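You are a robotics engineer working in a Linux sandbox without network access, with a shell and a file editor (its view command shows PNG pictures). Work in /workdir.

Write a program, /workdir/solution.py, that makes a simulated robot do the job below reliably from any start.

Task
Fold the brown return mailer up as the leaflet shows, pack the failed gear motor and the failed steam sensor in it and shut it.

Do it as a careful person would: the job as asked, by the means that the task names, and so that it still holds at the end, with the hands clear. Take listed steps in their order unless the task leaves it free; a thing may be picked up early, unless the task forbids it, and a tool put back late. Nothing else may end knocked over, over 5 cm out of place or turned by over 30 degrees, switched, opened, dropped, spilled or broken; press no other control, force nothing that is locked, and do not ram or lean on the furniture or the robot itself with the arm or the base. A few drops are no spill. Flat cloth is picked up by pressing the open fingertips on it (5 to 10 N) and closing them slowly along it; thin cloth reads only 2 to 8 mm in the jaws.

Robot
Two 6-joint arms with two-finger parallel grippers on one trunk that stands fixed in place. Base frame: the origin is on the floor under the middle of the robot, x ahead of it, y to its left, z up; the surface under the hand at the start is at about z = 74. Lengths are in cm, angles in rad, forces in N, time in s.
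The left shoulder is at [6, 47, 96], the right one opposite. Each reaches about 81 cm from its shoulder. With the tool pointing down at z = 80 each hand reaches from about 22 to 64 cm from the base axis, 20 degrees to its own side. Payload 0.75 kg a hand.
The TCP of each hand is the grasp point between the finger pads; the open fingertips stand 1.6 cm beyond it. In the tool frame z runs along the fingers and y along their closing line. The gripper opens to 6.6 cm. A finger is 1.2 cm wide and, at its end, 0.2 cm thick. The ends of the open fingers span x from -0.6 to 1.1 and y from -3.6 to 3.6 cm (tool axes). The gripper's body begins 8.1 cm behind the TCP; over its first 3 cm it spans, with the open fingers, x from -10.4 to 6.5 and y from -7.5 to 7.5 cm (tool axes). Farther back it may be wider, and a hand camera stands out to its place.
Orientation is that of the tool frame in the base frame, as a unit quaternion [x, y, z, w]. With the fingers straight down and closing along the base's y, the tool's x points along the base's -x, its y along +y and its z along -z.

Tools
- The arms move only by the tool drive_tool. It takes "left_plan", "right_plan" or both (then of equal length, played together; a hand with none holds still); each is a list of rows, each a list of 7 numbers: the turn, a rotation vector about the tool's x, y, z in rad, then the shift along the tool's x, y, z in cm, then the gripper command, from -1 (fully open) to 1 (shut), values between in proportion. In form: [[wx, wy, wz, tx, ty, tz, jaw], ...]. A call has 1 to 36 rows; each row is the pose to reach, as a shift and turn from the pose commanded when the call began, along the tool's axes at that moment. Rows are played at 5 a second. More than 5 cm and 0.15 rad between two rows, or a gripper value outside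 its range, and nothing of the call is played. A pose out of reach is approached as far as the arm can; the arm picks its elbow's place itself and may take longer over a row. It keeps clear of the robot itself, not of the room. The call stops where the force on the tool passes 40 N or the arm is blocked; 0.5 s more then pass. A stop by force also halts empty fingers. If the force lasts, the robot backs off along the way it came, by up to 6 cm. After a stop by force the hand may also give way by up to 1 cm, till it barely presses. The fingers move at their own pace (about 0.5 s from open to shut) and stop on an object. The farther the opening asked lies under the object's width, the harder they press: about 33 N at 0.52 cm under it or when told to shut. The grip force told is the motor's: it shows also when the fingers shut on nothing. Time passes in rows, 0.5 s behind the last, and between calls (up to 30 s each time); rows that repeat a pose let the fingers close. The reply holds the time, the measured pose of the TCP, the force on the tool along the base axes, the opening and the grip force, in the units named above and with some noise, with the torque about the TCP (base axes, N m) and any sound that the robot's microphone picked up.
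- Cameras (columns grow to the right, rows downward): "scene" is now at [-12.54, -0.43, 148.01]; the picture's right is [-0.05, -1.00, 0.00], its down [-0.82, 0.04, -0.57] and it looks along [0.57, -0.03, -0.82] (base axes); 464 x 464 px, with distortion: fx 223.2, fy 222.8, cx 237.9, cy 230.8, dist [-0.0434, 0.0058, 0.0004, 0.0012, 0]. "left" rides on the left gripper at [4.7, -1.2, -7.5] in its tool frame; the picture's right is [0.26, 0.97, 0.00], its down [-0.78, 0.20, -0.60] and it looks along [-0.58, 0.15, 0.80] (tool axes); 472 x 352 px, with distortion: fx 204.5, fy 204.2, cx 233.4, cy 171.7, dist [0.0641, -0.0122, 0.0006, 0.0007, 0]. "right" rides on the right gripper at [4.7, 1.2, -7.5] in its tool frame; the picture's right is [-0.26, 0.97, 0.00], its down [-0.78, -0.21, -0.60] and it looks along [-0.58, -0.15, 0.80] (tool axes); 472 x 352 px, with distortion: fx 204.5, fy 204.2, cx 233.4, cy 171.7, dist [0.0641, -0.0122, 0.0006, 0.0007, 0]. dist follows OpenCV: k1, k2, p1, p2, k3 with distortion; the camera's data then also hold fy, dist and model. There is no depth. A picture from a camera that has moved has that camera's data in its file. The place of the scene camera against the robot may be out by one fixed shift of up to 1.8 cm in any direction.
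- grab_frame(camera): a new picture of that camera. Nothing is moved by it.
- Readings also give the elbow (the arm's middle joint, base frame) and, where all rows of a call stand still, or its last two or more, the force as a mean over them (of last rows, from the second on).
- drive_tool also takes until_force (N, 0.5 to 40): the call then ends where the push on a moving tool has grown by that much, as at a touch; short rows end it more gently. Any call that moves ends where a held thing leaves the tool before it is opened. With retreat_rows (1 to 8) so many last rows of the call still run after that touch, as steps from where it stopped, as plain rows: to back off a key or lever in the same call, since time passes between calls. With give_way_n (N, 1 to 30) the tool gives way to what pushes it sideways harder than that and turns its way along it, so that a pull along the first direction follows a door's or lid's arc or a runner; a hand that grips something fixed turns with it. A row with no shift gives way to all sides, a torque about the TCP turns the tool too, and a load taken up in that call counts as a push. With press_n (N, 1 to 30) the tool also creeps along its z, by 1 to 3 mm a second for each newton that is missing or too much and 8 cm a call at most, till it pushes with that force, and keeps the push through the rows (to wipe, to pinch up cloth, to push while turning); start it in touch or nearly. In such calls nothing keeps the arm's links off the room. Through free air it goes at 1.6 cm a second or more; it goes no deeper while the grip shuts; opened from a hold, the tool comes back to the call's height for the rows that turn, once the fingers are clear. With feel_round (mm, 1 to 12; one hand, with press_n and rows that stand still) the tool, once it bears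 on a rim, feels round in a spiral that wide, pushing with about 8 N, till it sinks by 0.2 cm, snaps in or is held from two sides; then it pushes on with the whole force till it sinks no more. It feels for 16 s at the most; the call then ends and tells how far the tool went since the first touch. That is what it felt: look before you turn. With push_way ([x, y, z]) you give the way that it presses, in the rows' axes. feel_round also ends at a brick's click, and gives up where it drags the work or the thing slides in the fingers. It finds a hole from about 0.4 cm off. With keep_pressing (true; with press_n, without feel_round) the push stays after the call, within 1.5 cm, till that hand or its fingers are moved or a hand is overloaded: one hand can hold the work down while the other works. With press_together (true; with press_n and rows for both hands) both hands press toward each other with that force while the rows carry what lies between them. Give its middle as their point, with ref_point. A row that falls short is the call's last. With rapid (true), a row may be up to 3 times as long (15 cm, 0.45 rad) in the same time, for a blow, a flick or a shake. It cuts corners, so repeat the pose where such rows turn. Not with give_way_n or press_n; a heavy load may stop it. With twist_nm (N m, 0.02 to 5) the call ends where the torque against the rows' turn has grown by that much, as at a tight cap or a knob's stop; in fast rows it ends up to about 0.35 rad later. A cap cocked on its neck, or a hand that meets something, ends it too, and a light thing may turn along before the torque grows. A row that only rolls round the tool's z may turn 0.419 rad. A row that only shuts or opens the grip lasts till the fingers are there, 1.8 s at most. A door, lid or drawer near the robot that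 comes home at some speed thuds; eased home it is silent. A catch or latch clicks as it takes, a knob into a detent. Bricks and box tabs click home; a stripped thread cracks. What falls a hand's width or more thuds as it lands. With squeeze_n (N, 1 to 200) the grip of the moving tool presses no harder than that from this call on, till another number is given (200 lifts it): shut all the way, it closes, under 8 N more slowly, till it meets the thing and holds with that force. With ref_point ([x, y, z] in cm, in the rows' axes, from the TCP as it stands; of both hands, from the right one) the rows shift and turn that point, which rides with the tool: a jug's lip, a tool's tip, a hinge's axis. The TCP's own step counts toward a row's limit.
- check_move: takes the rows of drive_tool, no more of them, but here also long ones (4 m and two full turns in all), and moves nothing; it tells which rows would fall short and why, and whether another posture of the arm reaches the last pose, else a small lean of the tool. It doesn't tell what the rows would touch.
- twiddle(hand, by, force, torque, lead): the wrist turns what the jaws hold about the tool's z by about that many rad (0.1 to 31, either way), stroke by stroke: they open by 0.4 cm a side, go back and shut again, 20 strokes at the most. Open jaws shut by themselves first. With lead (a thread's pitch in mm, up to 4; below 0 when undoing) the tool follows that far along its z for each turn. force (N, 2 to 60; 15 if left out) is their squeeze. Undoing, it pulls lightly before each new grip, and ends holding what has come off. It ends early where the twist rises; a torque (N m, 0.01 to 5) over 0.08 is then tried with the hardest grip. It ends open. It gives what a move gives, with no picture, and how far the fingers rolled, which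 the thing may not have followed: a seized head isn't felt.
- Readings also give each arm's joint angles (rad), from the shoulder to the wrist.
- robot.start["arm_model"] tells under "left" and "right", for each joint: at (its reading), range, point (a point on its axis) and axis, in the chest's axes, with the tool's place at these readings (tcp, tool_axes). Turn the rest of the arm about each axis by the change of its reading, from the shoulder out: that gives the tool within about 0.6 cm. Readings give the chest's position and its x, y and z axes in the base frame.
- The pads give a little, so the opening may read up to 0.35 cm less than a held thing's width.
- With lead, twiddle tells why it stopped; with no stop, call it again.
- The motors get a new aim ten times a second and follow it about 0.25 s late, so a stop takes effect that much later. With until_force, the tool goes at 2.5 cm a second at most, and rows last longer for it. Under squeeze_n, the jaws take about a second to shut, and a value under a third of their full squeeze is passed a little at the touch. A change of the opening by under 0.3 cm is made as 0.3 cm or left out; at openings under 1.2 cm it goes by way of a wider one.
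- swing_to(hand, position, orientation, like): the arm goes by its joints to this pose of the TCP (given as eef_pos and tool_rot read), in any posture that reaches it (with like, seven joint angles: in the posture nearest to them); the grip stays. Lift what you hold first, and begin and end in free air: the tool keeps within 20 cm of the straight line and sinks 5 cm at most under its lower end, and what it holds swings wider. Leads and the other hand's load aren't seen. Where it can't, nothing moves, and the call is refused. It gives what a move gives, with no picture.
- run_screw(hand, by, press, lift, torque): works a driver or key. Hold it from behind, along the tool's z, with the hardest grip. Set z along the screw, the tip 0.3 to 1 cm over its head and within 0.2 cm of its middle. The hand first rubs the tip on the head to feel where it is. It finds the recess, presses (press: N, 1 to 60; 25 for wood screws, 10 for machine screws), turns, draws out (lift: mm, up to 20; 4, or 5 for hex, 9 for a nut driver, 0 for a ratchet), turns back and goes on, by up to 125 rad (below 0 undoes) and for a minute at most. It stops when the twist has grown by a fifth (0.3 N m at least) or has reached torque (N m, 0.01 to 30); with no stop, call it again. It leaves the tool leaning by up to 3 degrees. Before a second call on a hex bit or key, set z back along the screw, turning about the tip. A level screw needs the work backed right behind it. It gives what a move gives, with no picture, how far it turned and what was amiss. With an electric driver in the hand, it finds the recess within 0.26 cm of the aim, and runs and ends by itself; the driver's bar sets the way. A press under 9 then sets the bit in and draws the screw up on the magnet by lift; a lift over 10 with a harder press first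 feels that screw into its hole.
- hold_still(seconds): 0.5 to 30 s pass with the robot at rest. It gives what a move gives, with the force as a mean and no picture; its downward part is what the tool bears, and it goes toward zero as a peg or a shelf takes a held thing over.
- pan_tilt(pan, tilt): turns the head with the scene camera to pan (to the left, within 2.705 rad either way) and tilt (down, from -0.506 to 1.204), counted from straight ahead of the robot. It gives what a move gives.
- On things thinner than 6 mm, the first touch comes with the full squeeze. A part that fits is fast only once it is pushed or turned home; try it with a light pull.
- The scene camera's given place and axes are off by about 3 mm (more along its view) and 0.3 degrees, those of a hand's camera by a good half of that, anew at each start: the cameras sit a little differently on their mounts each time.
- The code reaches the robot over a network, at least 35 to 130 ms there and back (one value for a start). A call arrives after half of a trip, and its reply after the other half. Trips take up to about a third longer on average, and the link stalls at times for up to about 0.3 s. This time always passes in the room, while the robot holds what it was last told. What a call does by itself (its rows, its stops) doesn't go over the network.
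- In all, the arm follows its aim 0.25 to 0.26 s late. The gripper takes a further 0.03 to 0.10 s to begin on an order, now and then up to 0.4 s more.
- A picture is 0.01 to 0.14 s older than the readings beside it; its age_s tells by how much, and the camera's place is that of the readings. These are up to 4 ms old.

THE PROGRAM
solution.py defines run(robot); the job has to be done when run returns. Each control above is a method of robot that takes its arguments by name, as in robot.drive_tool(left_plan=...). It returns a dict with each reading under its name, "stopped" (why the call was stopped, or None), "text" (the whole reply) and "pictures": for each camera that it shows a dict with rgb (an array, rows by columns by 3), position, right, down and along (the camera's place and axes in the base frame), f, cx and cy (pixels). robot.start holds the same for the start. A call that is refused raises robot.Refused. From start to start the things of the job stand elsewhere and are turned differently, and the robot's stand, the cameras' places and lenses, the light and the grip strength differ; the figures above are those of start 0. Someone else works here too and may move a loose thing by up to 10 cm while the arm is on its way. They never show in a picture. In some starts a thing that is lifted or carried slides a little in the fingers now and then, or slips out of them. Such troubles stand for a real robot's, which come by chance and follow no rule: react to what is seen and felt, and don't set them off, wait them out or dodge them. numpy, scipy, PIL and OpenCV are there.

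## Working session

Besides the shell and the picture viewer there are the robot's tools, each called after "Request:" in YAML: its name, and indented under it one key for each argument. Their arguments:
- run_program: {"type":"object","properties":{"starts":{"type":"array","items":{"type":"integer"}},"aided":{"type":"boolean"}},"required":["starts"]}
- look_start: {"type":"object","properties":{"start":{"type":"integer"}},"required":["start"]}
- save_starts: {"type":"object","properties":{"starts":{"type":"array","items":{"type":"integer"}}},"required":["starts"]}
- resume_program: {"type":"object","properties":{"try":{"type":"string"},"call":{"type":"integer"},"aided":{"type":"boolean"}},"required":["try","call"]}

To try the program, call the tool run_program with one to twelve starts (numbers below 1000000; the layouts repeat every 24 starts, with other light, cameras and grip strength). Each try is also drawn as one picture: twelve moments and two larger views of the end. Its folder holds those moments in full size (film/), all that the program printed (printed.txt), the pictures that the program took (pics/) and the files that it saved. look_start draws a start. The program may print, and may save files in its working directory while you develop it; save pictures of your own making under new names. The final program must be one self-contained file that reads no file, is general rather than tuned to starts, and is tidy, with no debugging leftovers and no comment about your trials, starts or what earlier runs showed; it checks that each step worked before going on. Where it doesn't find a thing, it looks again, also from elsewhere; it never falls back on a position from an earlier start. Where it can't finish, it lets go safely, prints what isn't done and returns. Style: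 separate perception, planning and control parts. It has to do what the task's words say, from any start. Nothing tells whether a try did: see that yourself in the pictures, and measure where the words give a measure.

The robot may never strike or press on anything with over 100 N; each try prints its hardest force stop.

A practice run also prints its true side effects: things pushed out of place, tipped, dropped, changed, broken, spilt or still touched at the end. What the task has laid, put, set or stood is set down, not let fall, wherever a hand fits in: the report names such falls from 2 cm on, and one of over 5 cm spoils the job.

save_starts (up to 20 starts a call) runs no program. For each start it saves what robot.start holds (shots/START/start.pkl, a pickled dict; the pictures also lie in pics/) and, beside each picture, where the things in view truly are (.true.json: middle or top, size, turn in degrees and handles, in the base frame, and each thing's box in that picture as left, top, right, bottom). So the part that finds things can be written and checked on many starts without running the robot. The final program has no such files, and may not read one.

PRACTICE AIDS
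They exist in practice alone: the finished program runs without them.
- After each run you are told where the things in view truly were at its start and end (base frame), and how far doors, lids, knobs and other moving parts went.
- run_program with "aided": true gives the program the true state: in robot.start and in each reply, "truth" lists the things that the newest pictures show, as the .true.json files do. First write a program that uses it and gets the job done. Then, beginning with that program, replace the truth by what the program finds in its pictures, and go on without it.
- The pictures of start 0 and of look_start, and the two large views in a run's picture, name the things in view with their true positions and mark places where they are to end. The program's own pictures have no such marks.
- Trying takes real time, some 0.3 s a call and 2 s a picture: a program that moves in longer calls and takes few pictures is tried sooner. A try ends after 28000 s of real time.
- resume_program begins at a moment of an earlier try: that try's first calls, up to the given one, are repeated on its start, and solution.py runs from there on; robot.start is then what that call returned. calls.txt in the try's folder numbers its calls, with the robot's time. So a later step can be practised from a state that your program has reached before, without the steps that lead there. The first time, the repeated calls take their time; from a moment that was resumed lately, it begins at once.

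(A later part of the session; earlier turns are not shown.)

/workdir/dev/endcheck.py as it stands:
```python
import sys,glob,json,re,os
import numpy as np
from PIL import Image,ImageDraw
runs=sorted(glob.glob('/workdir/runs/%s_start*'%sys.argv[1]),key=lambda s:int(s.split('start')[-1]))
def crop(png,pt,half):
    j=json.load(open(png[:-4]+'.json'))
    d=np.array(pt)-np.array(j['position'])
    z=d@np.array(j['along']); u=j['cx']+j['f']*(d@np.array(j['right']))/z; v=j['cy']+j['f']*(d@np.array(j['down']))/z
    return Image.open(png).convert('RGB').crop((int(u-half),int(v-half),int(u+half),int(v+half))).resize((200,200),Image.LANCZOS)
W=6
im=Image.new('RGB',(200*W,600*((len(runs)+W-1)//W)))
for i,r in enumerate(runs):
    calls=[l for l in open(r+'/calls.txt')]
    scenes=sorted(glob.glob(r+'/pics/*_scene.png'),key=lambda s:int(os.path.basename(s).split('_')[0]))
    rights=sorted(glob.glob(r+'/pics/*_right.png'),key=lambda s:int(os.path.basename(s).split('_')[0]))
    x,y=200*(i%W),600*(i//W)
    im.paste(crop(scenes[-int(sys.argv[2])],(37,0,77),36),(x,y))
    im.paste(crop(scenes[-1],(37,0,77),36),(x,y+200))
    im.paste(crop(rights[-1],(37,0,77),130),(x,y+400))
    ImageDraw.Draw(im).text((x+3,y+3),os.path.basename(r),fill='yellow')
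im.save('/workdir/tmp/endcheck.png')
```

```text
truly, at the start (base frame, cm): brown return mailer middle [37.6, -3.4, 74.1], turned -117.0 degrees; failed gear motor middle [35.5, 32.6, 74.9], turned 79.0 degrees; brown return mailer inside top [38.0, -3.6, 74.3], turned -117.0 degrees; failed steam sensor middle [33.8, -35.2, 74.9], turned 80.0 degrees; brown return mailer left front ear middle [35.5, 9.1, 74.1], turned to -0.0 degrees (shut 90.0, open 0.0); brown return mailer left outer wall middle [42.8, 6.6, 74.1], turned to -0.0 degrees (shut 90.0, open 0.0); brown return mailer left wall top middle [44.3, 9.5, 74.1], turned to -0.0 degrees (shut 90.0, open 0.0); brown return mailer front wall middle [30.7, 0.2, 74.1], turned to 0.0 degrees (shut 90.0, open 0.0); brown return mailer left inner wall middle [45.7, 12.3, 74.1], turned to -0.0 degrees (shut 90.0, open 0.0); brown return mailer right wall top middle [31.0, -16.3, 74.1], turned to -0.0 degrees (shut 90.0, open 0.0); brown return mailer right outer wall middle [32.5, -13.4, 74.1], turned to -0.0 degrees (shut 90.0, open 0.0); brown return mailer right inner wall middle [29.5, -19.1, 74.1], turned to -0.0 degrees (shut 90.0, open 0.0); brown return mailer right back ear middle [39.8, -15.9, 74.1], turned to 0.0 degrees (shut 90.0, open 0.0); brown return mailer right front ear middle [26.2, -8.9, 74.1], turned to -0.0 degrees (shut 90.0, open 0.0); brown return mailer left back ear middle [49.1, 2.1, 74.1], turned to 0.0 degrees (shut 90.0, open 0.0); brown return mailer back wall middle [44.6, -7.0, 74.1], turned to -0.0 degrees (shut 90.0, open 0.0)
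truly, at the end (base frame, cm): brown return mailer right wall top middle [37.0, -6.8, 80.0], turned to 79.2 degrees (shut 90.0, open 0.0); brown return mailer left wall top middle [37.1, 9.3, 80.0], turned to 81.0 degrees (shut 90.0, open 0.0); brown return mailer right outer wall middle [37.0, -7.1, 77.1], turned to 89.6 degrees (shut 90.0, open 0.0); brown return mailer right inner wall middle [37.0, -6.4, 77.3], turned to 99.9 degrees (shut 90.0, open 0.0); brown return mailer left outer wall middle [37.1, 9.6, 77.1], turned to 89.6 degrees (shut 90.0, open 0.0); brown return mailer right lid wing middle [37.1, -5.5, 77.7], turned to 103.3 degrees (shut 90.0, open 0.0); brown return mailer left inner wall middle [37.1, 8.9, 77.2], turned to 98.2 degrees (shut 90.0, open 0.0); brown return mailer left lid wing middle [37.2, 8.2, 77.6], turned to 95.9 degrees (shut 90.0, open 0.0); brown return mailer lid middle [37.0, 1.3, 79.7], turned to 91.5 degrees (shut 90.0, open 0.0); brown return mailer front wall middle [32.1, 1.3, 77.0], turned to 89.1 degrees (shut 90.0, open 0.0); brown return mailer back wall middle [41.8, 1.2, 77.1], turned to 91.3 degrees (shut 90.0, open 0.0); leaflet middle [73.4, -4.9, 87.3], turned -83.0 degrees
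truly, parts that move: brown return mailer left front ear turns from 90 (shut) to 0 (open) degrees: -0 at the start, -19 to 172 on the way, 89.4 at the end; brown return mailer left outer wall turns from 90 (shut) to 0 (open) degrees: -0 at the start, -0 to 90.4 on the way, 89.6 at the end; brown return mailer left wall top turns from 90 (shut) to 0 (open) degrees: -0 at the start, -0 to 99.5 on the way, 81 at the end; brown return mailer front wall turns from 90 (shut) to 0 (open) degrees: 0 at the start, 0 to 144.9 on the way, 89.1 at the end; brown return mailer left inner wall turns from 90 (shut) to 0 (open) degrees: -0 at the start, -0 to 106.1 on the way, 98.2 at the end; brown return mailer right wall top turns from 90 (shut) to 0 (open) degrees: -0 at the start, -0 to 89.1 on the way, 79.2 at the end; brown return mailer right outer wall turns from 90 (shut) to 0 (open) degrees: -0 at the start, -0 to 90.7 on the way, 89.6 at the end; brown return mailer right inner wall turns from 90 (shut) to 0 (open) degrees: -0 at the start, -0 to 104.8 on the way, 99.9 at the end
The mailer is packed and shut.

start 107: the program ran to its end; ended at 550 s after 415 calls; force stops 0; side effects: none; picture: runs/104_start107/film.png
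truly, at the start (base frame, cm): brown return mailer middle [34.9, -4.1, 74.1], turned -118.0 degrees; failed gear motor middle [35.2, 28.3, 74.9], turned 176.0 degrees; brown return mailer inside top [35.2, -4.3, 74.3], turned -118.0 degrees; failed steam sensor middle [38.8, -34.0, 74.9], turned -171.0 degrees; brown return mailer right back ear middle [36.9, -16.6, 74.1], turned to 0.0 degrees (shut 90.0, open 0.0); brown return mailer left front ear middle [32.9, 8.5, 74.1], turned to -0.0 degrees (shut 90.0, open 0.0); brown return mailer right lid wing middle [44.1, -19.5, 74.1], turned to 0.0 degrees (shut 90.0, open 0.0); brown return mailer right outer wall middle [29.6, -14.0, 74.1], turned to -0.0 degrees (shut 90.0, open 0.0); brown return mailer left outer wall middle [40.1, 5.9, 74.1], turned to -0.0 degrees (shut 90.0, open 0.0); brown return mailer right wall top middle [28.1, -16.9, 74.1], turned to -0.0 degrees (shut 90.0, open 0.0); brown return mailer left wall top middle [41.7, 8.7, 74.1], turned to -0.0 degrees (shut 90.0, open 0.0); brown return mailer right inner wall middle [26.6, -19.6, 74.1], turned to -0.0 degrees (shut 90.0, open 0.0); brown return mailer left inner wall middle [43.1, 11.5, 74.1], turned to -0.0 degrees (shut 90.0, open 0.0); brown return mailer back wall middle [41.8, -7.7, 74.1], turned to -0.0 degrees (shut 90.0, open 0.0); brown return mailer front wall middle [28.0, -0.4, 74.1], turned to 0.0 degrees (shut 90.0, open 0.0); brown return mailer lid middle [48.5, -11.3, 74.1], turned to -0.0 degrees (shut 90.0, open 0.0)
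truly, at the end (base frame, cm): brown return mailer right wall top middle [35.7, -7.6, 80.0], turned to 80.9 degrees (shut 90.0, open 0.0); brown return mailer left wall top middle [36.9, 8.4, 80.0], turned to 81.6 degrees (shut 90.0, open 0.0); brown return mailer right outer wall middle [35.7, -7.9, 77.1], turned to 89.6 degrees (shut 90.0, open 0.0); brown return mailer left outer wall middle [36.9, 8.8, 77.1], turned to 89.6 degrees (shut 90.0, open 0.0); brown return mailer right inner wall middle [35.7, -7.2, 77.2], turned to 98.3 degrees (shut 90.0, open 0.0); brown return mailer left inner wall middle [36.8, 8.1, 77.2], turned to 97.6 degrees (shut 90.0, open 0.0); brown return mailer left lid wing middle [36.9, 7.4, 77.6], turned to 96.6 degrees (shut 90.0, open 0.0); brown return mailer right lid wing middle [35.9, -6.3, 77.7], turned to 103.3 degrees (shut 90.0, open 0.0); brown return mailer lid middle [36.3, 0.4, 79.7], turned to 91.5 degrees (shut 90.0, open 0.0); brown return mailer front wall middle [31.4, 0.8, 77.0], turned to 89.1 degrees (shut 90.0, open 0.0); brown return mailer back wall middle [41.1, 0.1, 77.1], turned to 91.3 degrees (shut 90.0, open 0.0); leaflet middle [74.2, -9.9, 87.3], turned -85.0 degrees
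truly, parts that move: brown return mailer right back ear turns from 90 (shut) to 0 (open) degrees: 0 at the start, -25.2 to 172 on the way, 89.4 at the end; brown return mailer left front ear turns from 90 (shut) to 0 (open) degrees: -0 at the start, -17.1 to 172 on the way, 89.4 at the end; brown return mailer right lid wing turns from 90 (shut) to 0 (open) degrees: 0 at the start, 0 to 172 on the way, 103.3 at the end; brown return mailer right outer wall turns from 90 (shut) to 0 (open) degrees: -0 at the start, -0 to 90.5 on the way, 89.6 at the end; brown return mailer left outer wall turns from 90 (shut) to 0 (open) degrees: -0 at the start, -0 to 90.4 on the way, 89.6 at the end; brown return mailer right wall top turns from 90 (shut) to 0 (open) degrees: -0 at the start, -0 to 93.8 on the way, 80.9 at the end; brown return mailer left wall top turns from 90 (shut) to 0 (open) degrees: -0 at the start, -0 to 99.2 on the way, 81.6 at the end; brown return mailer right inner wall turns from 90 (shut) to 0 (open) degrees: -0 at the start, -0 to 102.8 on the way, 98.3 at the end
The mailer is packed and shut.

start 108: the program ran to its end; ended at 576 s after 411 calls; force stops 0; side effects: none; picture: runs/104_start108/film.png
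truly, at the start (base frame, cm): brown return mailer middle [35.2, -0.9, 74.1], turned -121.0 degrees; failed gear motor middle [46.3, 26.9, 74.9], turned 51.0 degrees; brown return mailer inside top [35.6, -1.1, 74.3], turned -121.0 degrees; failed steam sensor middle [51.3, -25.1, 74.9], turned 54.0 degrees; brown return mailer right back ear middle [36.6, -13.5, 74.1], turned to 0.0 degrees (shut 90.0, open 0.0); brown return mailer right outer wall middle [29.5, -10.6, 74.1], turned to -0.0 degrees (shut 90.0, open 0.0); brown return mailer right wall top middle [27.8, -13.3, 74.1], turned to -0.0 degrees (shut 90.0, open 0.0); brown return mailer right inner wall middle [26.2, -16.0, 74.1], turned to -0.0 degrees (shut 90.0, open 0.0); brown return mailer right lid wing middle [43.8, -16.8, 74.1], turned to 0.0 degrees (shut 90.0, open 0.0); brown return mailer right front ear middle [23.5, -5.7, 74.1], turned to -0.0 degrees (shut 90.0, open 0.0); brown return mailer back wall middle [42.0, -4.9, 74.1], turned to -0.0 degrees (shut 90.0, open 0.0); brown return mailer left front ear middle [33.8, 11.7, 74.1], turned to -0.0 degrees (shut 90.0, open 0.0); brown return mailer front wall middle [28.6, 3.1, 74.1], turned to 0.0 degrees (shut 90.0, open 0.0); brown return mailer lid middle [48.5, -8.8, 74.1], turned to -0.0 degrees (shut 90.0, open 0.0); brown return mailer left outer wall middle [41.0, 8.8, 74.1], turned to -0.0 degrees (shut 90.0, open 0.0); brown return mailer left wall top middle [42.6, 11.6, 74.1], turned to -0.0 degrees (shut 90.0, open 0.0)
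truly, at the end (base frame, cm): brown return mailer right wall top middle [36.0, -7.2, 80.0], turned to 79.1 degrees (shut 90.0, open 0.0); brown return mailer left wall top middle [36.4, 8.8, 80.0], turned to 81.7 degrees (shut 90.0, open 0.0); brown return mailer right outer wall middle [35.9, -7.5, 77.1], turned to 89.6 degrees (shut 90.0, open 0.0); brown return mailer left outer wall middle [36.4, 9.2, 77.1], turned to 89.6 degrees (shut 90.0, open 0.0); brown return mailer right inner wall middle [36.0, -6.8, 77.3], turned to 100.0 degrees (shut 90.0, open 0.0); brown return mailer left inner wall middle [36.4, 8.4, 77.2], turned to 97.5 degrees (shut 90.0, open 0.0); brown return mailer right lid wing middle [36.1, -5.9, 77.7], turned to 103.3 degrees (shut 90.0, open 0.0); brown return mailer left lid wing middle [36.5, 7.8, 77.6], turned to 96.6 degrees (shut 90.0, open 0.0); brown return mailer lid middle [36.2, 0.8, 79.7], turned to 91.5 degrees (shut 90.0, open 0.0); brown return mailer back wall middle [41.0, 0.7, 77.1], turned to 91.3 degrees (shut 90.0, open 0.0); brown return mailer front wall middle [31.2, 0.9, 77.0], turned to 89.1 degrees (shut 90.0, open 0.0); leaflet middle [72.4, 2.4, 87.3], turned -89.0 degrees
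truly, parts that move: brown return mailer right back ear turns from 90 (shut) to 0 (open) degrees: 0 at the start, -23.3 to 172 on the way, 89.4 at the end; brown return mailer right outer wall turns from 90 (shut) to 0 (open) degrees: -0 at the start, -0 to 90.4 on the way, 89.6 at the end; brown return mailer right wall top turns from 90 (shut) to 0 (open) degrees: -0 at the start, -0 to 89 on the way, 79.1 at the end; brown return mailer right inner wall turns from 90 (shut) to 0 (open) degrees: -0 at the start, -0 to 109.7 on the way, 100 at the end; brown return mailer right lid wing turns from 90 (shut) to 0 (open) degrees: 0 at the start, 0 to 172 on the way, 103.3 at the end; brown return mailer right front ear turns from 90 (shut) to 0 (open) degrees: -0 at the start, -16.2 to 172 on the way, 89.4 at the end; brown return mailer back wall turns from 90 (shut) to 0 (open) degrees: -0 at the start, -0 to 140.2 on the way, 91.3 at the end; brown return mailer left front ear turns from 90 (shut) to 0 (open) degrees: -0 at the start, -16.2 to 172 on the way, 89.4 at the end
The mailer is packed and shut.

start 109: the program ran to its end; ended at 555 s after 416 calls; force stops 1, the hardest at 40 N; side effects: none; picture: runs/104_start109/film.png
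truly, at the start (base frame, cm): brown return mailer middle [35.2, 7.8, 74.1], turned -61.0 degrees; failed gear motor middle [39.9, 37.0, 74.9], turned -169.0 degrees; brown return mailer inside top [35.5, 8.0, 74.3], turned -61.0 degrees; failed steam sensor middle [54.2, -21.8, 74.9], turned 145.0 degrees; brown return mailer left back ear middle [36.9, 20.4, 74.1], turned to 0.0 degrees (shut 90.0, open 0.0); brown return mailer left wall top middle [28.0, 20.4, 74.1], turned to -0.0 degrees (shut 90.0, open 0.0); brown return mailer left outer wall middle [29.6, 17.6, 74.1], turned to -0.0 degrees (shut 90.0, open 0.0); brown return mailer left inner wall middle [26.5, 23.2, 74.1], turned to -0.0 degrees (shut 90.0, open 0.0); brown return mailer left lid wing middle [44.0, 23.5, 74.1], turned to 0.0 degrees (shut 90.0, open 0.0); brown return mailer right front ear middle [33.5, -4.8, 74.1], turned to -0.0 degrees (shut 90.0, open 0.0); brown return mailer back wall middle [42.0, 11.6, 74.1], turned to -0.0 degrees (shut 90.0, open 0.0); brown return mailer front wall middle [28.4, 4.0, 74.1], turned to 0.0 degrees (shut 90.0, open 0.0); brown return mailer left front ear middle [23.5, 12.9, 74.1], turned to -0.0 degrees (shut 90.0, open 0.0); brown return mailer lid middle [48.6, 15.4, 74.1], turned to -0.0 degrees (shut 90.0, open 0.0); brown return mailer right outer wall middle [40.7, -2.0, 74.1], turned to -0.0 degrees (shut 90.0, open 0.0); brown return mailer right wall top middle [42.3, -4.8, 74.1], turned to -0.0 degrees (shut 90.0, open 0.0)
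truly, at the end (base frame, cm): brown return mailer right wall top middle [36.8, -7.4, 80.0], turned to 83.2 degrees (shut 90.0, open 0.0); brown return mailer left wall top middle [36.7, 8.6, 80.0], turned to 81.2 degrees (shut 90.0, open 0.0); brown return mailer right outer wall middle [36.8, -7.7, 77.1], turned to 89.6 degrees (shut 90.0, open 0.0); brown return mailer left outer wall middle [36.6, 9.0, 77.1], turned to 89.6 degrees (shut 90.0, open 0.0); brown return mailer right inner wall middle [36.8, -7.0, 77.2], turned to 96.0 degrees (shut 90.0, open 0.0); brown return mailer left inner wall middle [36.7, 8.3, 77.2], turned to 98.0 degrees (shut 90.0, open 0.0); brown return mailer right lid wing middle [37.0, -6.1, 77.7], turned to 103.3 degrees (shut 90.0, open 0.0); brown return mailer left lid wing middle [36.8, 7.6, 77.6], turned to 95.9 degrees (shut 90.0, open 0.0); brown return mailer lid middle [36.8, 0.6, 79.7], turned to 91.5 degrees (shut 90.0, open 0.0); brown return mailer back wall middle [41.6, 0.7, 77.1], turned to 91.3 degrees (shut 90.0, open 0.0); brown return mailer front wall middle [31.8, 0.6, 77.0], turned to 89.1 degrees (shut 90.0, open 0.0); leaflet middle [71.0, 7.1, 87.3], turned -90.0 degrees
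truly, parts that move: brown return mailer left back ear turns from 90 (shut) to 0 (open) degrees: 0 at the start, -25.2 to 172 on the way, 89.4 at the end; brown return mailer left wall top turns from 90 (shut) to 0 (open) degrees: -0 at the start, -0 to 99.5 on the way, 81.2 at the end; brown return mailer left outer wall turns from 90 (shut) to 0 (open) degrees: -0 at the start, -0 to 90.5 on the way, 89.6 at the end; brown return mailer left inner wall turns from 90 (shut) to 0 (open) degrees: -0 at the start, -0 to 100 on the way, 98 at the end; brown return mailer left lid wing turns from 90 (shut) to 0 (open) degrees: 0 at the start, 0 to 172 on the way, 95.9 at the end; brown return mailer right front ear turns from 90 (shut) to 0 (open) degrees: -0 at the start, -16.8 to 172 on the way, 89.4 at the end; brown return mailer back wall turns from 90 (shut) to 0 (open) degrees: -0 at the start, -0 to 139.6 on the way, 91.3 at the end; brown return mailer front wall turns from 90 (shut) to 0 (open) degrees: 0 at the start, 0 to 144.1 on the way, 89.1 at the end
Could not fold the front wall up: stopped in row 4 (left hand): the force on the tool passed its limit at 40 N (the readings are from after the stop); the commanded pose is now the measured one.
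The mailer is packed and shut.
```

```bash
cd /workdir && python dev/endcheck.py 104 9
```

```text
(no output)
```

View /workdir/tmp/endcheck.png

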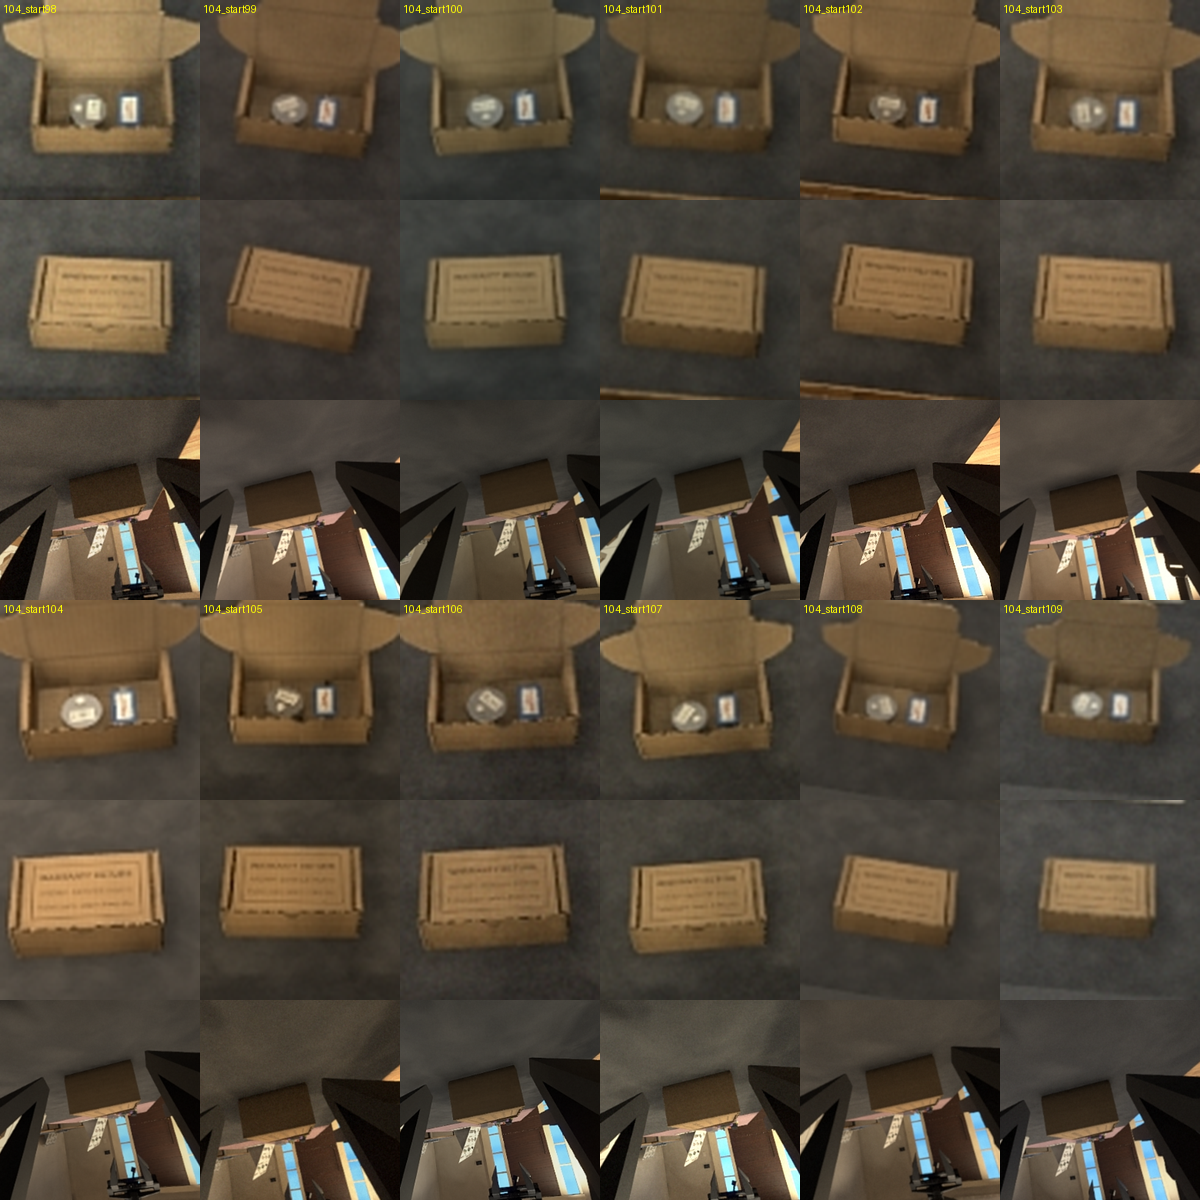

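Request:
run_program:
  starts: [110,111,112,113,114,115,116,117,118,119,120,121]

```text
start 110: the program ran to its end; ended at 563 s after 415 calls; force stops 0; side effects: none; picture: runs/105_start110/film.png
truly, at the start (base frame, cm): brown return mailer middle [35.9, -1.8, 74.1], turned -69.0 degrees; failed gear motor middle [41.9, 29.2, 74.9], turned -141.0 degrees; brown return mailer inside top [36.2, -1.6, 74.3], turned -69.0 degrees; failed steam sensor middle [39.4, -28.2, 74.9], turned -93.0 degrees; brown return mailer right front ear middle [32.3, -14.0, 74.1], turned to -0.0 degrees (shut 90.0, open 0.0); brown return mailer right outer wall middle [39.9, -12.3, 74.1], turned to -0.0 degrees (shut 90.0, open 0.0); brown return mailer left inner wall middle [29.6, 14.7, 74.1], turned to -0.0 degrees (shut 90.0, open 0.0); brown return mailer left wall top middle [30.7, 11.8, 74.1], turned to -0.0 degrees (shut 90.0, open 0.0); brown return mailer right wall top middle [41.0, -15.3, 74.1], turned to -0.0 degrees (shut 90.0, open 0.0); brown return mailer left outer wall middle [31.9, 8.7, 74.1], turned to -0.0 degrees (shut 90.0, open 0.0); brown return mailer right inner wall middle [42.1, -18.3, 74.1], turned to -0.0 degrees (shut 90.0, open 0.0); brown return mailer front wall middle [28.6, -4.5, 74.1], turned to 0.0 degrees (shut 90.0, open 0.0); brown return mailer left back ear middle [39.4, 10.4, 74.1], turned to 0.0 degrees (shut 90.0, open 0.0); brown return mailer left front ear middle [25.1, 5.0, 74.1], turned to -0.0 degrees (shut 90.0, open 0.0); brown return mailer right back ear middle [46.6, -8.5, 74.1], turned to 0.0 degrees (shut 90.0, open 0.0); brown return mailer left lid wing middle [47.0, 12.4, 74.1], turned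 to 0.0 degrees (shut 90.0, open 0.0)
truly, at the end (base frame, cm): brown return mailer right wall top middle [36.7, -6.6, 80.0], turned to 81.3 degrees (shut 90.0, open 0.0); brown return mailer left wall top middle [36.3, 9.5, 80.0], turned to 80.9 degrees (shut 90.0, open 0.0); brown return mailer right outer wall middle [36.7, -6.9, 77.1], turned to 89.6 degrees (shut 90.0, open 0.0); brown return mailer left outer wall middle [36.3, 9.8, 77.1], turned to 89.6 degrees (shut 90.0, open 0.0); brown return mailer right inner wall middle [36.7, -6.2, 77.2], turned to 97.9 degrees (shut 90.0, open 0.0); brown return mailer left inner wall middle [36.3, 9.1, 77.2], turned to 98.3 degrees (shut 90.0, open 0.0); brown return mailer left lid wing middle [36.4, 8.4, 77.6], turned to 96.5 degrees (shut 90.0, open 0.0); brown return mailer right lid wing middle [36.8, -5.3, 77.7], turned to 103.3 degrees (shut 90.0, open 0.0); brown return mailer lid middle [36.5, 1.5, 79.7], turned to 91.5 degrees (shut 90.0, open 0.0); brown return mailer back wall middle [41.3, 1.6, 77.1], turned to 91.3 degrees (shut 90.0, open 0.0); brown return mailer front wall middle [31.5, 1.3, 77.0], turned to 89.1 degrees (shut 90.0, open 0.0); leaflet middle [71.9, -2.3, 87.3], turned -85.0 degrees
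truly, parts that move: brown return mailer right front ear turns from 90 (shut) to 0 (open) degrees: -0 at the start, -18.2 to 172 on the way, 89.4 at the end; brown return mailer right outer wall turns from 90 (shut) to 0 (open) degrees: -0 at the start, -0 to 90.4 on the way, 89.6 at the end; brown return mailer left inner wall turns from 90 (shut) to 0 (open) degrees: -0 at the start, -0 to 100.8 on the way, 98.3 at the end; brown return mailer left wall top turns from 90 (shut) to 0 (open) degrees: -0 at the start, -0 to 99.6 on the way, 80.9 at the end; brown return mailer right wall top turns from 90 (shut) to 0 (open) degrees: -0 at the start, -0 to 92.6 on the way, 81.3 at the end; brown return mailer left outer wall turns from 90 (shut) to 0 (open) degrees: -0 at the start, -0 to 90.4 on the way, 89.6 at the end; brown return mailer right inner wall turns from 90 (shut) to 0 (open) degrees: -0 at the start, -0 to 103.4 on the way, 97.9 at the end; brown return mailer front wall turns from 90 (shut) to 0 (open) degrees: 0 at the start, 0 to 144.6 on the way, 89.1 at the end
The mailer is packed and shut.

start 111: the program ran to its end; ended at 611 s after 465 calls; force stops 0; side effects: none; picture: runs/105_start111/film.png
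truly, at the start (base frame, cm): brown return mailer middle [38.3, 6.3, 74.1], turned -104.0 degrees; failed gear motor middle [44.4, 28.9, 74.9], turned -18.0 degrees; brown return mailer inside top [38.7, 6.3, 74.3], turned -104.0 degrees; failed steam sensor middle [32.5, -26.4, 74.9], turned -128.0 degrees; brown return mailer left inner wall middle [42.5, 23.5, 74.1], turned to -0.0 degrees (shut 90.0, open 0.0); brown return mailer left wall top middle [41.7, 20.4, 74.1], turned to -0.0 degrees (shut 90.0, open 0.0); brown return mailer left outer wall middle [41.0, 17.3, 74.1], turned to -0.0 degrees (shut 90.0, open 0.0); brown return mailer left front ear middle [33.3, 18.0, 74.1], turned to -0.0 degrees (shut 90.0, open 0.0); brown return mailer left back ear middle [48.2, 14.4, 74.1], turned to 0.0 degrees (shut 90.0, open 0.0); brown return mailer left lid wing middle [55.5, 11.8, 74.1], turned to 0.0 degrees (shut 90.0, open 0.0); brown return mailer right front ear middle [28.5, -1.7, 74.1], turned to -0.0 degrees (shut 90.0, open 0.0); brown return mailer right wall top middle [34.9, -7.7, 74.1], turned to -0.0 degrees (shut 90.0, open 0.0); brown return mailer right inner wall middle [34.2, -10.8, 74.1], turned to -0.0 degrees (shut 90.0, open 0.0); brown return mailer right outer wall middle [35.7, -4.6, 74.1], turned to -0.0 degrees (shut 90.0, open 0.0); brown return mailer front wall middle [30.8, 8.2, 74.1], turned to 0.0 degrees (shut 90.0, open 0.0); brown return mailer back wall middle [45.9, 4.5, 74.1], turned to -0.0 degrees (shut 90.0, open 0.0)
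truly, at the end (base frame, cm): brown return mailer left wall top middle [36.0, 9.4, 80.0], turned to 82.6 degrees (shut 90.0, open 0.0); brown return mailer right wall top middle [35.5, -6.7, 80.0], turned to 82.8 degrees (shut 90.0, open 0.0); brown return mailer left outer wall middle [36.0, 9.7, 77.1], turned to 89.6 degrees (shut 90.0, open 0.0); brown return mailer right outer wall middle [35.5, -7.0, 77.1], turned to 89.6 degrees (shut 90.0, open 0.0); brown return mailer left inner wall middle [36.0, 9.0, 77.2], turned to 96.6 degrees (shut 90.0, open 0.0); brown return mailer left lid wing middle [36.1, 8.3, 77.6], turned to 96.7 degrees (shut 90.0, open 0.0); brown return mailer right inner wall middle [35.5, -6.3, 77.2], turned to 96.4 degrees (shut 90.0, open 0.0); brown return mailer right lid wing middle [35.6, -5.4, 77.7], turned to 103.3 degrees (shut 90.0, open 0.0); brown return mailer lid middle [35.8, 1.4, 79.7], turned to 91.5 degrees (shut 90.0, open 0.0); brown return mailer back wall middle [40.6, 1.2, 77.1], turned to 91.3 degrees (shut 90.0, open 0.0); brown return mailer front wall middle [30.8, 1.5, 77.0], turned to 89.1 degrees (shut 90.0, open 0.0); leaflet middle [75.0, 0.9, 87.3], turned -86.0 degrees
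truly, parts that move: brown return mailer left inner wall turns from 90 (shut) to 0 (open) degrees: -0 at the start, -0.1 to 105.3 on the way, 96.6 at the end; brown return mailer left wall top turns from 90 (shut) to 0 (open) degrees: -0 at the start, -0.1 to 99.3 on the way, 82.6 at the end; brown return mailer left outer wall turns from 90 (shut) to 0 (open) degrees: -0 at the start, -0 to 90.5 on the way, 89.6 at the end; brown return mailer left front ear turns from 90 (shut) to 0 (open) degrees: -0 at the start, -16.8 to 172 on the way, 89.4 at the end; brown return mailer left back ear turns from 90 (shut) to 0 (open) degrees: 0 at the start, -10.4 to 172 on the way, 89.4 at the end; brown return mailer left lid wing turns from 90 (shut) to 0 (open) degrees: 0 at the start, 0 to 172 on the way, 96.7 at the end; brown return mailer right front ear turns from 90 (shut) to 0 (open) degrees: -0 at the start, -16.8 to 172 on the way, 89.4 at the end; brown return mailer right wall top turns from 90 (shut) to 0 (open) degrees: -0 at the start, -0 to 92.6 on the way, 82.8 at the end
Could not pack the gear motor: the gear motor is not in the jaws.
Could not shut the lid: the lid does not stay shut.
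The mailer is packed and shut.

start 112: the program ran to its end; ended at 602 s after 455 calls; force stops 0; side effects: none; picture: runs/105_start112/film.png
truly, at the start (base frame, cm): brown return mailer middle [33.5, 4.6, 74.1], turned -59.0 degrees; failed gear motor middle [45.1, 32.5, 74.9], turned -66.0 degrees; brown return mailer inside top [33.8, 4.8, 74.3], turned -59.0 degrees; failed steam sensor middle [54.2, -23.0, 74.9], turned -141.0 degrees; brown return mailer left back ear middle [34.8, 17.2, 74.1], turned to 0.0 degrees (shut 90.0, open 0.0); brown return mailer left lid wing middle [41.9, 20.5, 74.1], turned to 0.0 degrees (shut 90.0, open 0.0); brown return mailer left outer wall middle [27.7, 14.3, 74.1], turned to -0.0 degrees (shut 90.0, open 0.0); brown return mailer left wall top middle [26.0, 17.1, 74.1], turned to -0.0 degrees (shut 90.0, open 0.0); brown return mailer back wall middle [40.2, 8.6, 74.1], turned to -0.0 degrees (shut 90.0, open 0.0); brown return mailer left inner wall middle [24.4, 19.8, 74.1], turned to -0.0 degrees (shut 90.0, open 0.0); brown return mailer lid middle [46.7, 12.5, 74.1], turned to -0.0 degrees (shut 90.0, open 0.0); brown return mailer tuck flap middle [53.0, 16.3, 74.1], turned to -0.0 degrees (shut 90.0, open 0.0); brown return mailer right front ear middle [32.1, -8.0, 74.1], turned to -0.0 degrees (shut 90.0, open 0.0); brown return mailer left front ear middle [21.7, 9.4, 74.1], turned to -0.0 degrees (shut 90.0, open 0.0); brown return mailer front wall middle [26.8, 0.6, 74.1], turned to 0.0 degrees (shut 90.0, open 0.0); brown return mailer right outer wall middle [39.2, -5.0, 74.1], turned to -0.0 degrees (shut 90.0, open 0.0)
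truly, at the end (base frame, cm): brown return mailer left wall top middle [36.1, 8.1, 80.0], turned to 82.2 degrees (shut 90.0, open 0.0); brown return mailer right wall top middle [35.5, -7.9, 80.0], turned to 79.5 degrees (shut 90.0, open 0.0); brown return mailer left outer wall middle [36.1, 8.5, 77.1], turned to 89.6 degrees (shut 90.0, open 0.0); brown return mailer right outer wall middle [35.5, -8.2, 77.1], turned to 89.6 degrees (shut 90.0, open 0.0); brown return mailer left inner wall middle [36.1, 7.8, 77.2], turned to 97.0 degrees (shut 90.0, open 0.0); brown return mailer right inner wall middle [35.5, -7.5, 77.3], turned to 99.6 degrees (shut 90.0, open 0.0); brown return mailer left lid wing middle [36.2, 7.1, 77.6], turned to 96.7 degrees (shut 90.0, open 0.0); brown return mailer right lid wing middle [35.7, -6.6, 77.7], turned to 103.3 degrees (shut 90.0, open 0.0); brown return mailer lid middle [35.8, 0.1, 79.7], turned to 91.5 degrees (shut 90.0, open 0.0); brown return mailer front wall middle [30.8, 0.3, 77.0], turned to 89.1 degrees (shut 90.0, open 0.0); brown return mailer back wall middle [40.6, 0.0, 77.1], turned to 91.3 degrees (shut 90.0, open 0.0); leaflet middle [72.0, -7.1, 87.3], turned -94.0 degrees
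truly, parts that move: brown return mailer left back ear turns from 90 (shut) to 0 (open) degrees: 0 at the start, -25.6 to 172 on the way, 89.4 at the end; brown return mailer left lid wing turns from 90 (shut) to 0 (open) degrees: 0 at the start, 0 to 172 on the way, 96.7 at the end; brown return mailer left outer wall turns from 90 (shut) to 0 (open) degrees: -0 at the start, -0 to 90.4 on the way, 89.6 at the end; brown return mailer left wall top turns from 90 (shut) to 0 (open) degrees: -0 at the start, -0 to 99.5 on the way, 82.2 at the end; brown return mailer back wall turns from 90 (shut) to 0 (open) degrees: -0 at the start, -0 to 140 on the way, 91.3 at the end; brown return mailer left inner wall turns from 90 (shut) to 0 (open) degrees: -0 at the start, -0 to 104.8 on the way, 97 at the end; brown return mailer lid turns from 90 (shut) to 0 (open) degrees: -0 at the start, -9 to 91.5 on the way, 91.5 at the end; brown return mailer tuck flap turns from 90 (shut) to 0 (open) degrees: -0 at the start, -0 to 126.9 on the way, 88.1 at the end
Could not fold the front wall up: the front wall's edge did not come up.
The mailer is packed and shut.

start 113: the program ran to its end; ended at 602 s after 448 calls; force stops 0; side effects: none; picture: runs/105_start113/film.png
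truly, at the start (base frame, cm): brown return mailer middle [33.5, 5.2, 74.1], turned -128.0 degrees; failed gear motor middle [42.6, 32.7, 74.9], turned 84.0 degrees; brown return mailer inside top [33.8, 5.0, 74.3], turned -128.0 degrees; failed steam sensor middle [39.1, -26.2, 74.9], turned -169.0 degrees; brown return mailer left front ear middle [33.6, 17.9, 74.1], turned to -0.0 degrees (shut 90.0, open 0.0); brown return mailer left wall top middle [42.3, 16.7, 74.1], turned to -0.0 degrees (shut 90.0, open 0.0); brown return mailer left outer wall middle [40.4, 14.1, 74.1], turned to -0.0 degrees (shut 90.0, open 0.0); brown return mailer left inner wall middle [44.3, 19.1, 74.1], turned to -0.0 degrees (shut 90.0, open 0.0); brown return mailer right wall top middle [24.6, -6.2, 74.1], turned to -0.0 degrees (shut 90.0, open 0.0); brown return mailer right outer wall middle [26.6, -3.7, 74.1], turned to -0.0 degrees (shut 90.0, open 0.0); brown return mailer right inner wall middle [22.6, -8.7, 74.1], turned to -0.0 degrees (shut 90.0, open 0.0); brown return mailer right back ear middle [33.3, -7.5, 74.1], turned to 0.0 degrees (shut 90.0, open 0.0); brown return mailer front wall middle [27.3, 10.0, 74.1], turned to 0.0 degrees (shut 90.0, open 0.0); brown return mailer left back ear middle [45.7, 8.5, 74.1], turned to 0.0 degrees (shut 90.0, open 0.0); brown return mailer right front ear middle [21.2, 1.9, 74.1], turned to -0.0 degrees (shut 90.0, open 0.0); brown return mailer right lid wing middle [40.0, -11.6, 74.1], turned to 0.0 degrees (shut 90.0, open 0.0)
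truly, at the end (base frame, cm): brown return mailer left wall top middle [37.0, 8.3, 80.0], turned to 80.6 degrees (shut 90.0, open 0.0); brown return mailer right wall top middle [37.1, -7.7, 80.0], turned to 82.0 degrees (shut 90.0, open 0.0); brown return mailer left outer wall middle [37.0, 8.7, 77.1], turned to 89.6 degrees (shut 90.0, open 0.0); brown return mailer left inner wall middle [37.0, 7.9, 77.2], turned to 98.5 degrees (shut 90.0, open 0.0); brown return mailer left lid wing middle [37.1, 7.3, 77.6], turned to 96.4 degrees (shut 90.0, open 0.0); brown return mailer right outer wall middle [37.1, -8.1, 77.1], turned to 89.6 degrees (shut 90.0, open 0.0); brown return mailer right inner wall middle [37.1, -7.3, 77.2], turned to 97.3 degrees (shut 90.0, open 0.0); brown return mailer right lid wing middle [37.2, -6.4, 77.7], turned to 103.3 degrees (shut 90.0, open 0.0); brown return mailer lid middle [37.1, 0.3, 79.7], turned to 91.5 degrees (shut 90.0, open 0.0); brown return mailer front wall middle [32.1, 0.3, 77.0], turned to 89.1 degrees (shut 90.0, open 0.0); brown return mailer back wall middle [41.9, 0.3, 77.1], turned to 91.3 degrees (shut 90.0, open 0.0); leaflet middle [71.8, 13.5, 87.3], turned -81.0 degrees
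truly, parts that move: brown return mailer left front ear turns from 90 (shut) to 0 (open) degrees: -0 at the start, -18.1 to 172 on the way, 89.4 at the end; brown return mailer left wall top turns from 90 (shut) to 0 (open) degrees: -0 at the start, -0.1 to 99.6 on the way, 80.6 at the end; brown return mailer left outer wall turns from 90 (shut) to 0 (open) degrees: -0 at the start, -0 to 90.4 on the way, 89.6 at the end; brown return mailer left inner wall turns from 90 (shut) to 0 (open) degrees: -0 at the start, -0.1 to 109.3 on the way, 98.5 at the end; brown return mailer right wall top turns from 90 (shut) to 0 (open) degrees: -0 at the start, -0 to 90.7 on the way, 82 at the end; brown return mailer right outer wall turns from 90 (shut) to 0 (open) degrees: -0 at the start, -0 to 90.5 on the way, 89.6 at the end; brown return mailer right inner wall turns from 90 (shut) to 0 (open) degrees: -0 at the start, -0 to 109.7 on the way, 97.3 at the end; brown return mailer right back ear turns from 90 (shut) to 0 (open) degrees: 0 at the start, -23.6 to 172 on the way, 89.4 at the end
Could not pack the steam sensor: the steam sensor is no longer where it was.
The mailer is packed and shut.

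start 114: the program ran to its end; ended at 709 s after 531 calls; force stops 0; side effects: none; picture: runs/105_start114/film.png
truly, at the start (base frame, cm): brown return mailer middle [38.1, -5.7, 74.1], turned -52.0 degrees; failed gear motor middle [40.2, 32.2, 74.9], turned 74.0 degrees; brown return mailer inside top [38.5, -5.5, 74.3], turned -52.0 degrees; failed steam sensor middle [48.3, -32.3, 74.9], turned 42.0 degrees; brown return mailer front wall middle [32.0, -10.5, 74.1], turned to 0.0 degrees (shut 90.0, open 0.0); brown return mailer right front ear middle [38.3, -18.4, 74.1], turned to -0.0 degrees (shut 90.0, open 0.0); brown return mailer right outer wall middle [45.0, -14.6, 74.1], turned to -0.0 degrees (shut 90.0, open 0.0); brown return mailer left front ear middle [25.9, -2.4, 74.1], turned to -0.0 degrees (shut 90.0, open 0.0); brown return mailer right wall top middle [47.0, -17.2, 74.1], turned to -0.0 degrees (shut 90.0, open 0.0); brown return mailer left outer wall middle [31.2, 3.2, 74.1], turned to -0.0 degrees (shut 90.0, open 0.0); brown return mailer right inner wall middle [48.9, -19.6, 74.1], turned to -0.0 degrees (shut 90.0, open 0.0); brown return mailer back wall middle [44.3, -0.9, 74.1], turned to -0.0 degrees (shut 90.0, open 0.0); brown return mailer right back ear middle [50.4, -9.0, 74.1], turned to 0.0 degrees (shut 90.0, open 0.0); brown return mailer left inner wall middle [27.3, 8.2, 74.1], turned to -0.0 degrees (shut 90.0, open 0.0); brown return mailer left back ear middle [38.0, 7.0, 74.1], turned to 0.0 degrees (shut 90.0, open 0.0); brown return mailer left wall top middle [29.3, 5.7, 74.1], turned to -0.0 degrees (shut 90.0, open 0.0)
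truly, at the end (base frame, cm): brown return mailer right wall top middle [36.2, -8.1, 80.0], turned to 79.7 degrees (shut 90.0, open 0.0); brown return mailer left wall top middle [36.7, 8.0, 80.0], turned to 80.1 degrees (shut 90.0, open 0.0); brown return mailer right outer wall middle [36.2, -8.4, 77.1], turned to 89.6 degrees (shut 90.0, open 0.0); brown return mailer left outer wall middle [36.7, 8.3, 77.1], turned to 89.6 degrees (shut 90.0, open 0.0); brown return mailer right inner wall middle [36.2, -7.7, 77.3], turned to 99.4 degrees (shut 90.0, open 0.0); brown return mailer left inner wall middle [36.7, 7.6, 77.2], turned to 99.1 degrees (shut 90.0, open 0.0); brown return mailer left lid wing middle [36.8, 6.9, 77.6], turned to 96.8 degrees (shut 90.0, open 0.0); brown return mailer lid middle [36.5, -0.1, 79.7], turned to 91.5 degrees (shut 90.0, open 0.0); brown return mailer back wall middle [41.3, -0.2, 77.1], turned to 91.3 degrees (shut 90.0, open 0.0); brown return mailer front wall middle [31.5, 0.1, 77.0], turned to 89.1 degrees (shut 90.0, open 0.0); leaflet middle [77.7, -10.3, 87.3], turned -94.0 degrees
truly, parts that move: brown return mailer front wall turns from 90 (shut) to 0 (open) degrees: 0 at the start, 0 to 144.5 on the way, 89.1 at the end; brown return mailer right front ear turns from 90 (shut) to 0 (open) degrees: -0 at the start, -17.9 to 172 on the way, 89.4 at the end; brown return mailer right outer wall turns from 90 (shut) to 0 (open) degrees: -0 at the start, -0 to 90.5 on the way, 89.6 at the end; brown return mailer left front ear turns from 90 (shut) to 0 (open) degrees: -0 at the start, -17.9 to 172 on the way, 89.4 at the end; brown return mailer right wall top turns from 90 (shut) to 0 (open) degrees: -0 at the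 start, -0 to 89.4 on the way, 79.7 at the end; brown return mailer left outer wall turns from 90 (shut) to 0 (open) degrees: -0 at the start, -0 to 90.5 on the way, 89.6 at the end; brown return mailer right inner wall turns from 90 (shut) to 0 (open) degrees: -0 at the start, -0 to 111.1 on the way, 99.4 at the end; brown return mailer back wall turns from 90 (shut) to 0 (open) degrees: -0 at the start, -0 to 140.8 on the way, 91.3 at the end
Could not fold the front wall up: the front wall's edge did not come up.
Could not fold the front wall up: the front wall's edge did not come up.
Could not roll the right side wall in: the right side wall is not locked.
The mailer is packed and shut.

start 115: the program ran to its end; ended at 614 s after 450 calls; force stops 0; side effects: none; picture: runs/105_start115/film.png
truly, at the start (base frame, cm): brown return mailer middle [36.6, -2.9, 74.1], turned -54.0 degrees; failed gear motor middle [39.3, 31.7, 74.9], turned -25.0 degrees; brown return mailer inside top [36.9, -2.6, 74.3], turned -54.0 degrees; failed steam sensor middle [49.4, -33.2, 74.9], turned -49.0 degrees; brown return mailer left back ear middle [36.9, 9.8, 74.1], turned to 0.0 degrees (shut 90.0, open 0.0); brown return mailer left wall top middle [28.1, 8.9, 74.1], turned to -0.0 degrees (shut 90.0, open 0.0); brown return mailer left inner wall middle [26.3, 11.4, 74.1], turned to -0.0 degrees (shut 90.0, open 0.0); brown return mailer left outer wall middle [30.0, 6.3, 74.1], turned to -0.0 degrees (shut 90.0, open 0.0); brown return mailer left lid wing middle [43.7, 13.7, 74.1], turned to 0.0 degrees (shut 90.0, open 0.0); brown return mailer left front ear middle [24.5, 0.9, 74.1], turned to -0.0 degrees (shut 90.0, open 0.0);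 brown return mailer back wall middle [42.9, 1.7, 74.1], turned to -0.0 degrees (shut 90.0, open 0.0); brown return mailer lid middle [49.1, 6.2, 74.1], turned to -0.0 degrees (shut 90.0, open 0.0); brown return mailer right front ear middle [36.3, -15.5, 74.1], turned to -0.0 degrees (shut 90.0, open 0.0); brown return mailer right wall top middle [45.1, -14.6, 74.1], turned to -0.0 degrees (shut 90.0, open 0.0); brown return mailer front wall middle [30.3, -7.4, 74.1], turned to 0.0 degrees (shut 90.0, open 0.0); brown return mailer right inner wall middle [46.9, -17.1, 74.1], turned to -0.0 degrees (shut 90.0, open 0.0)
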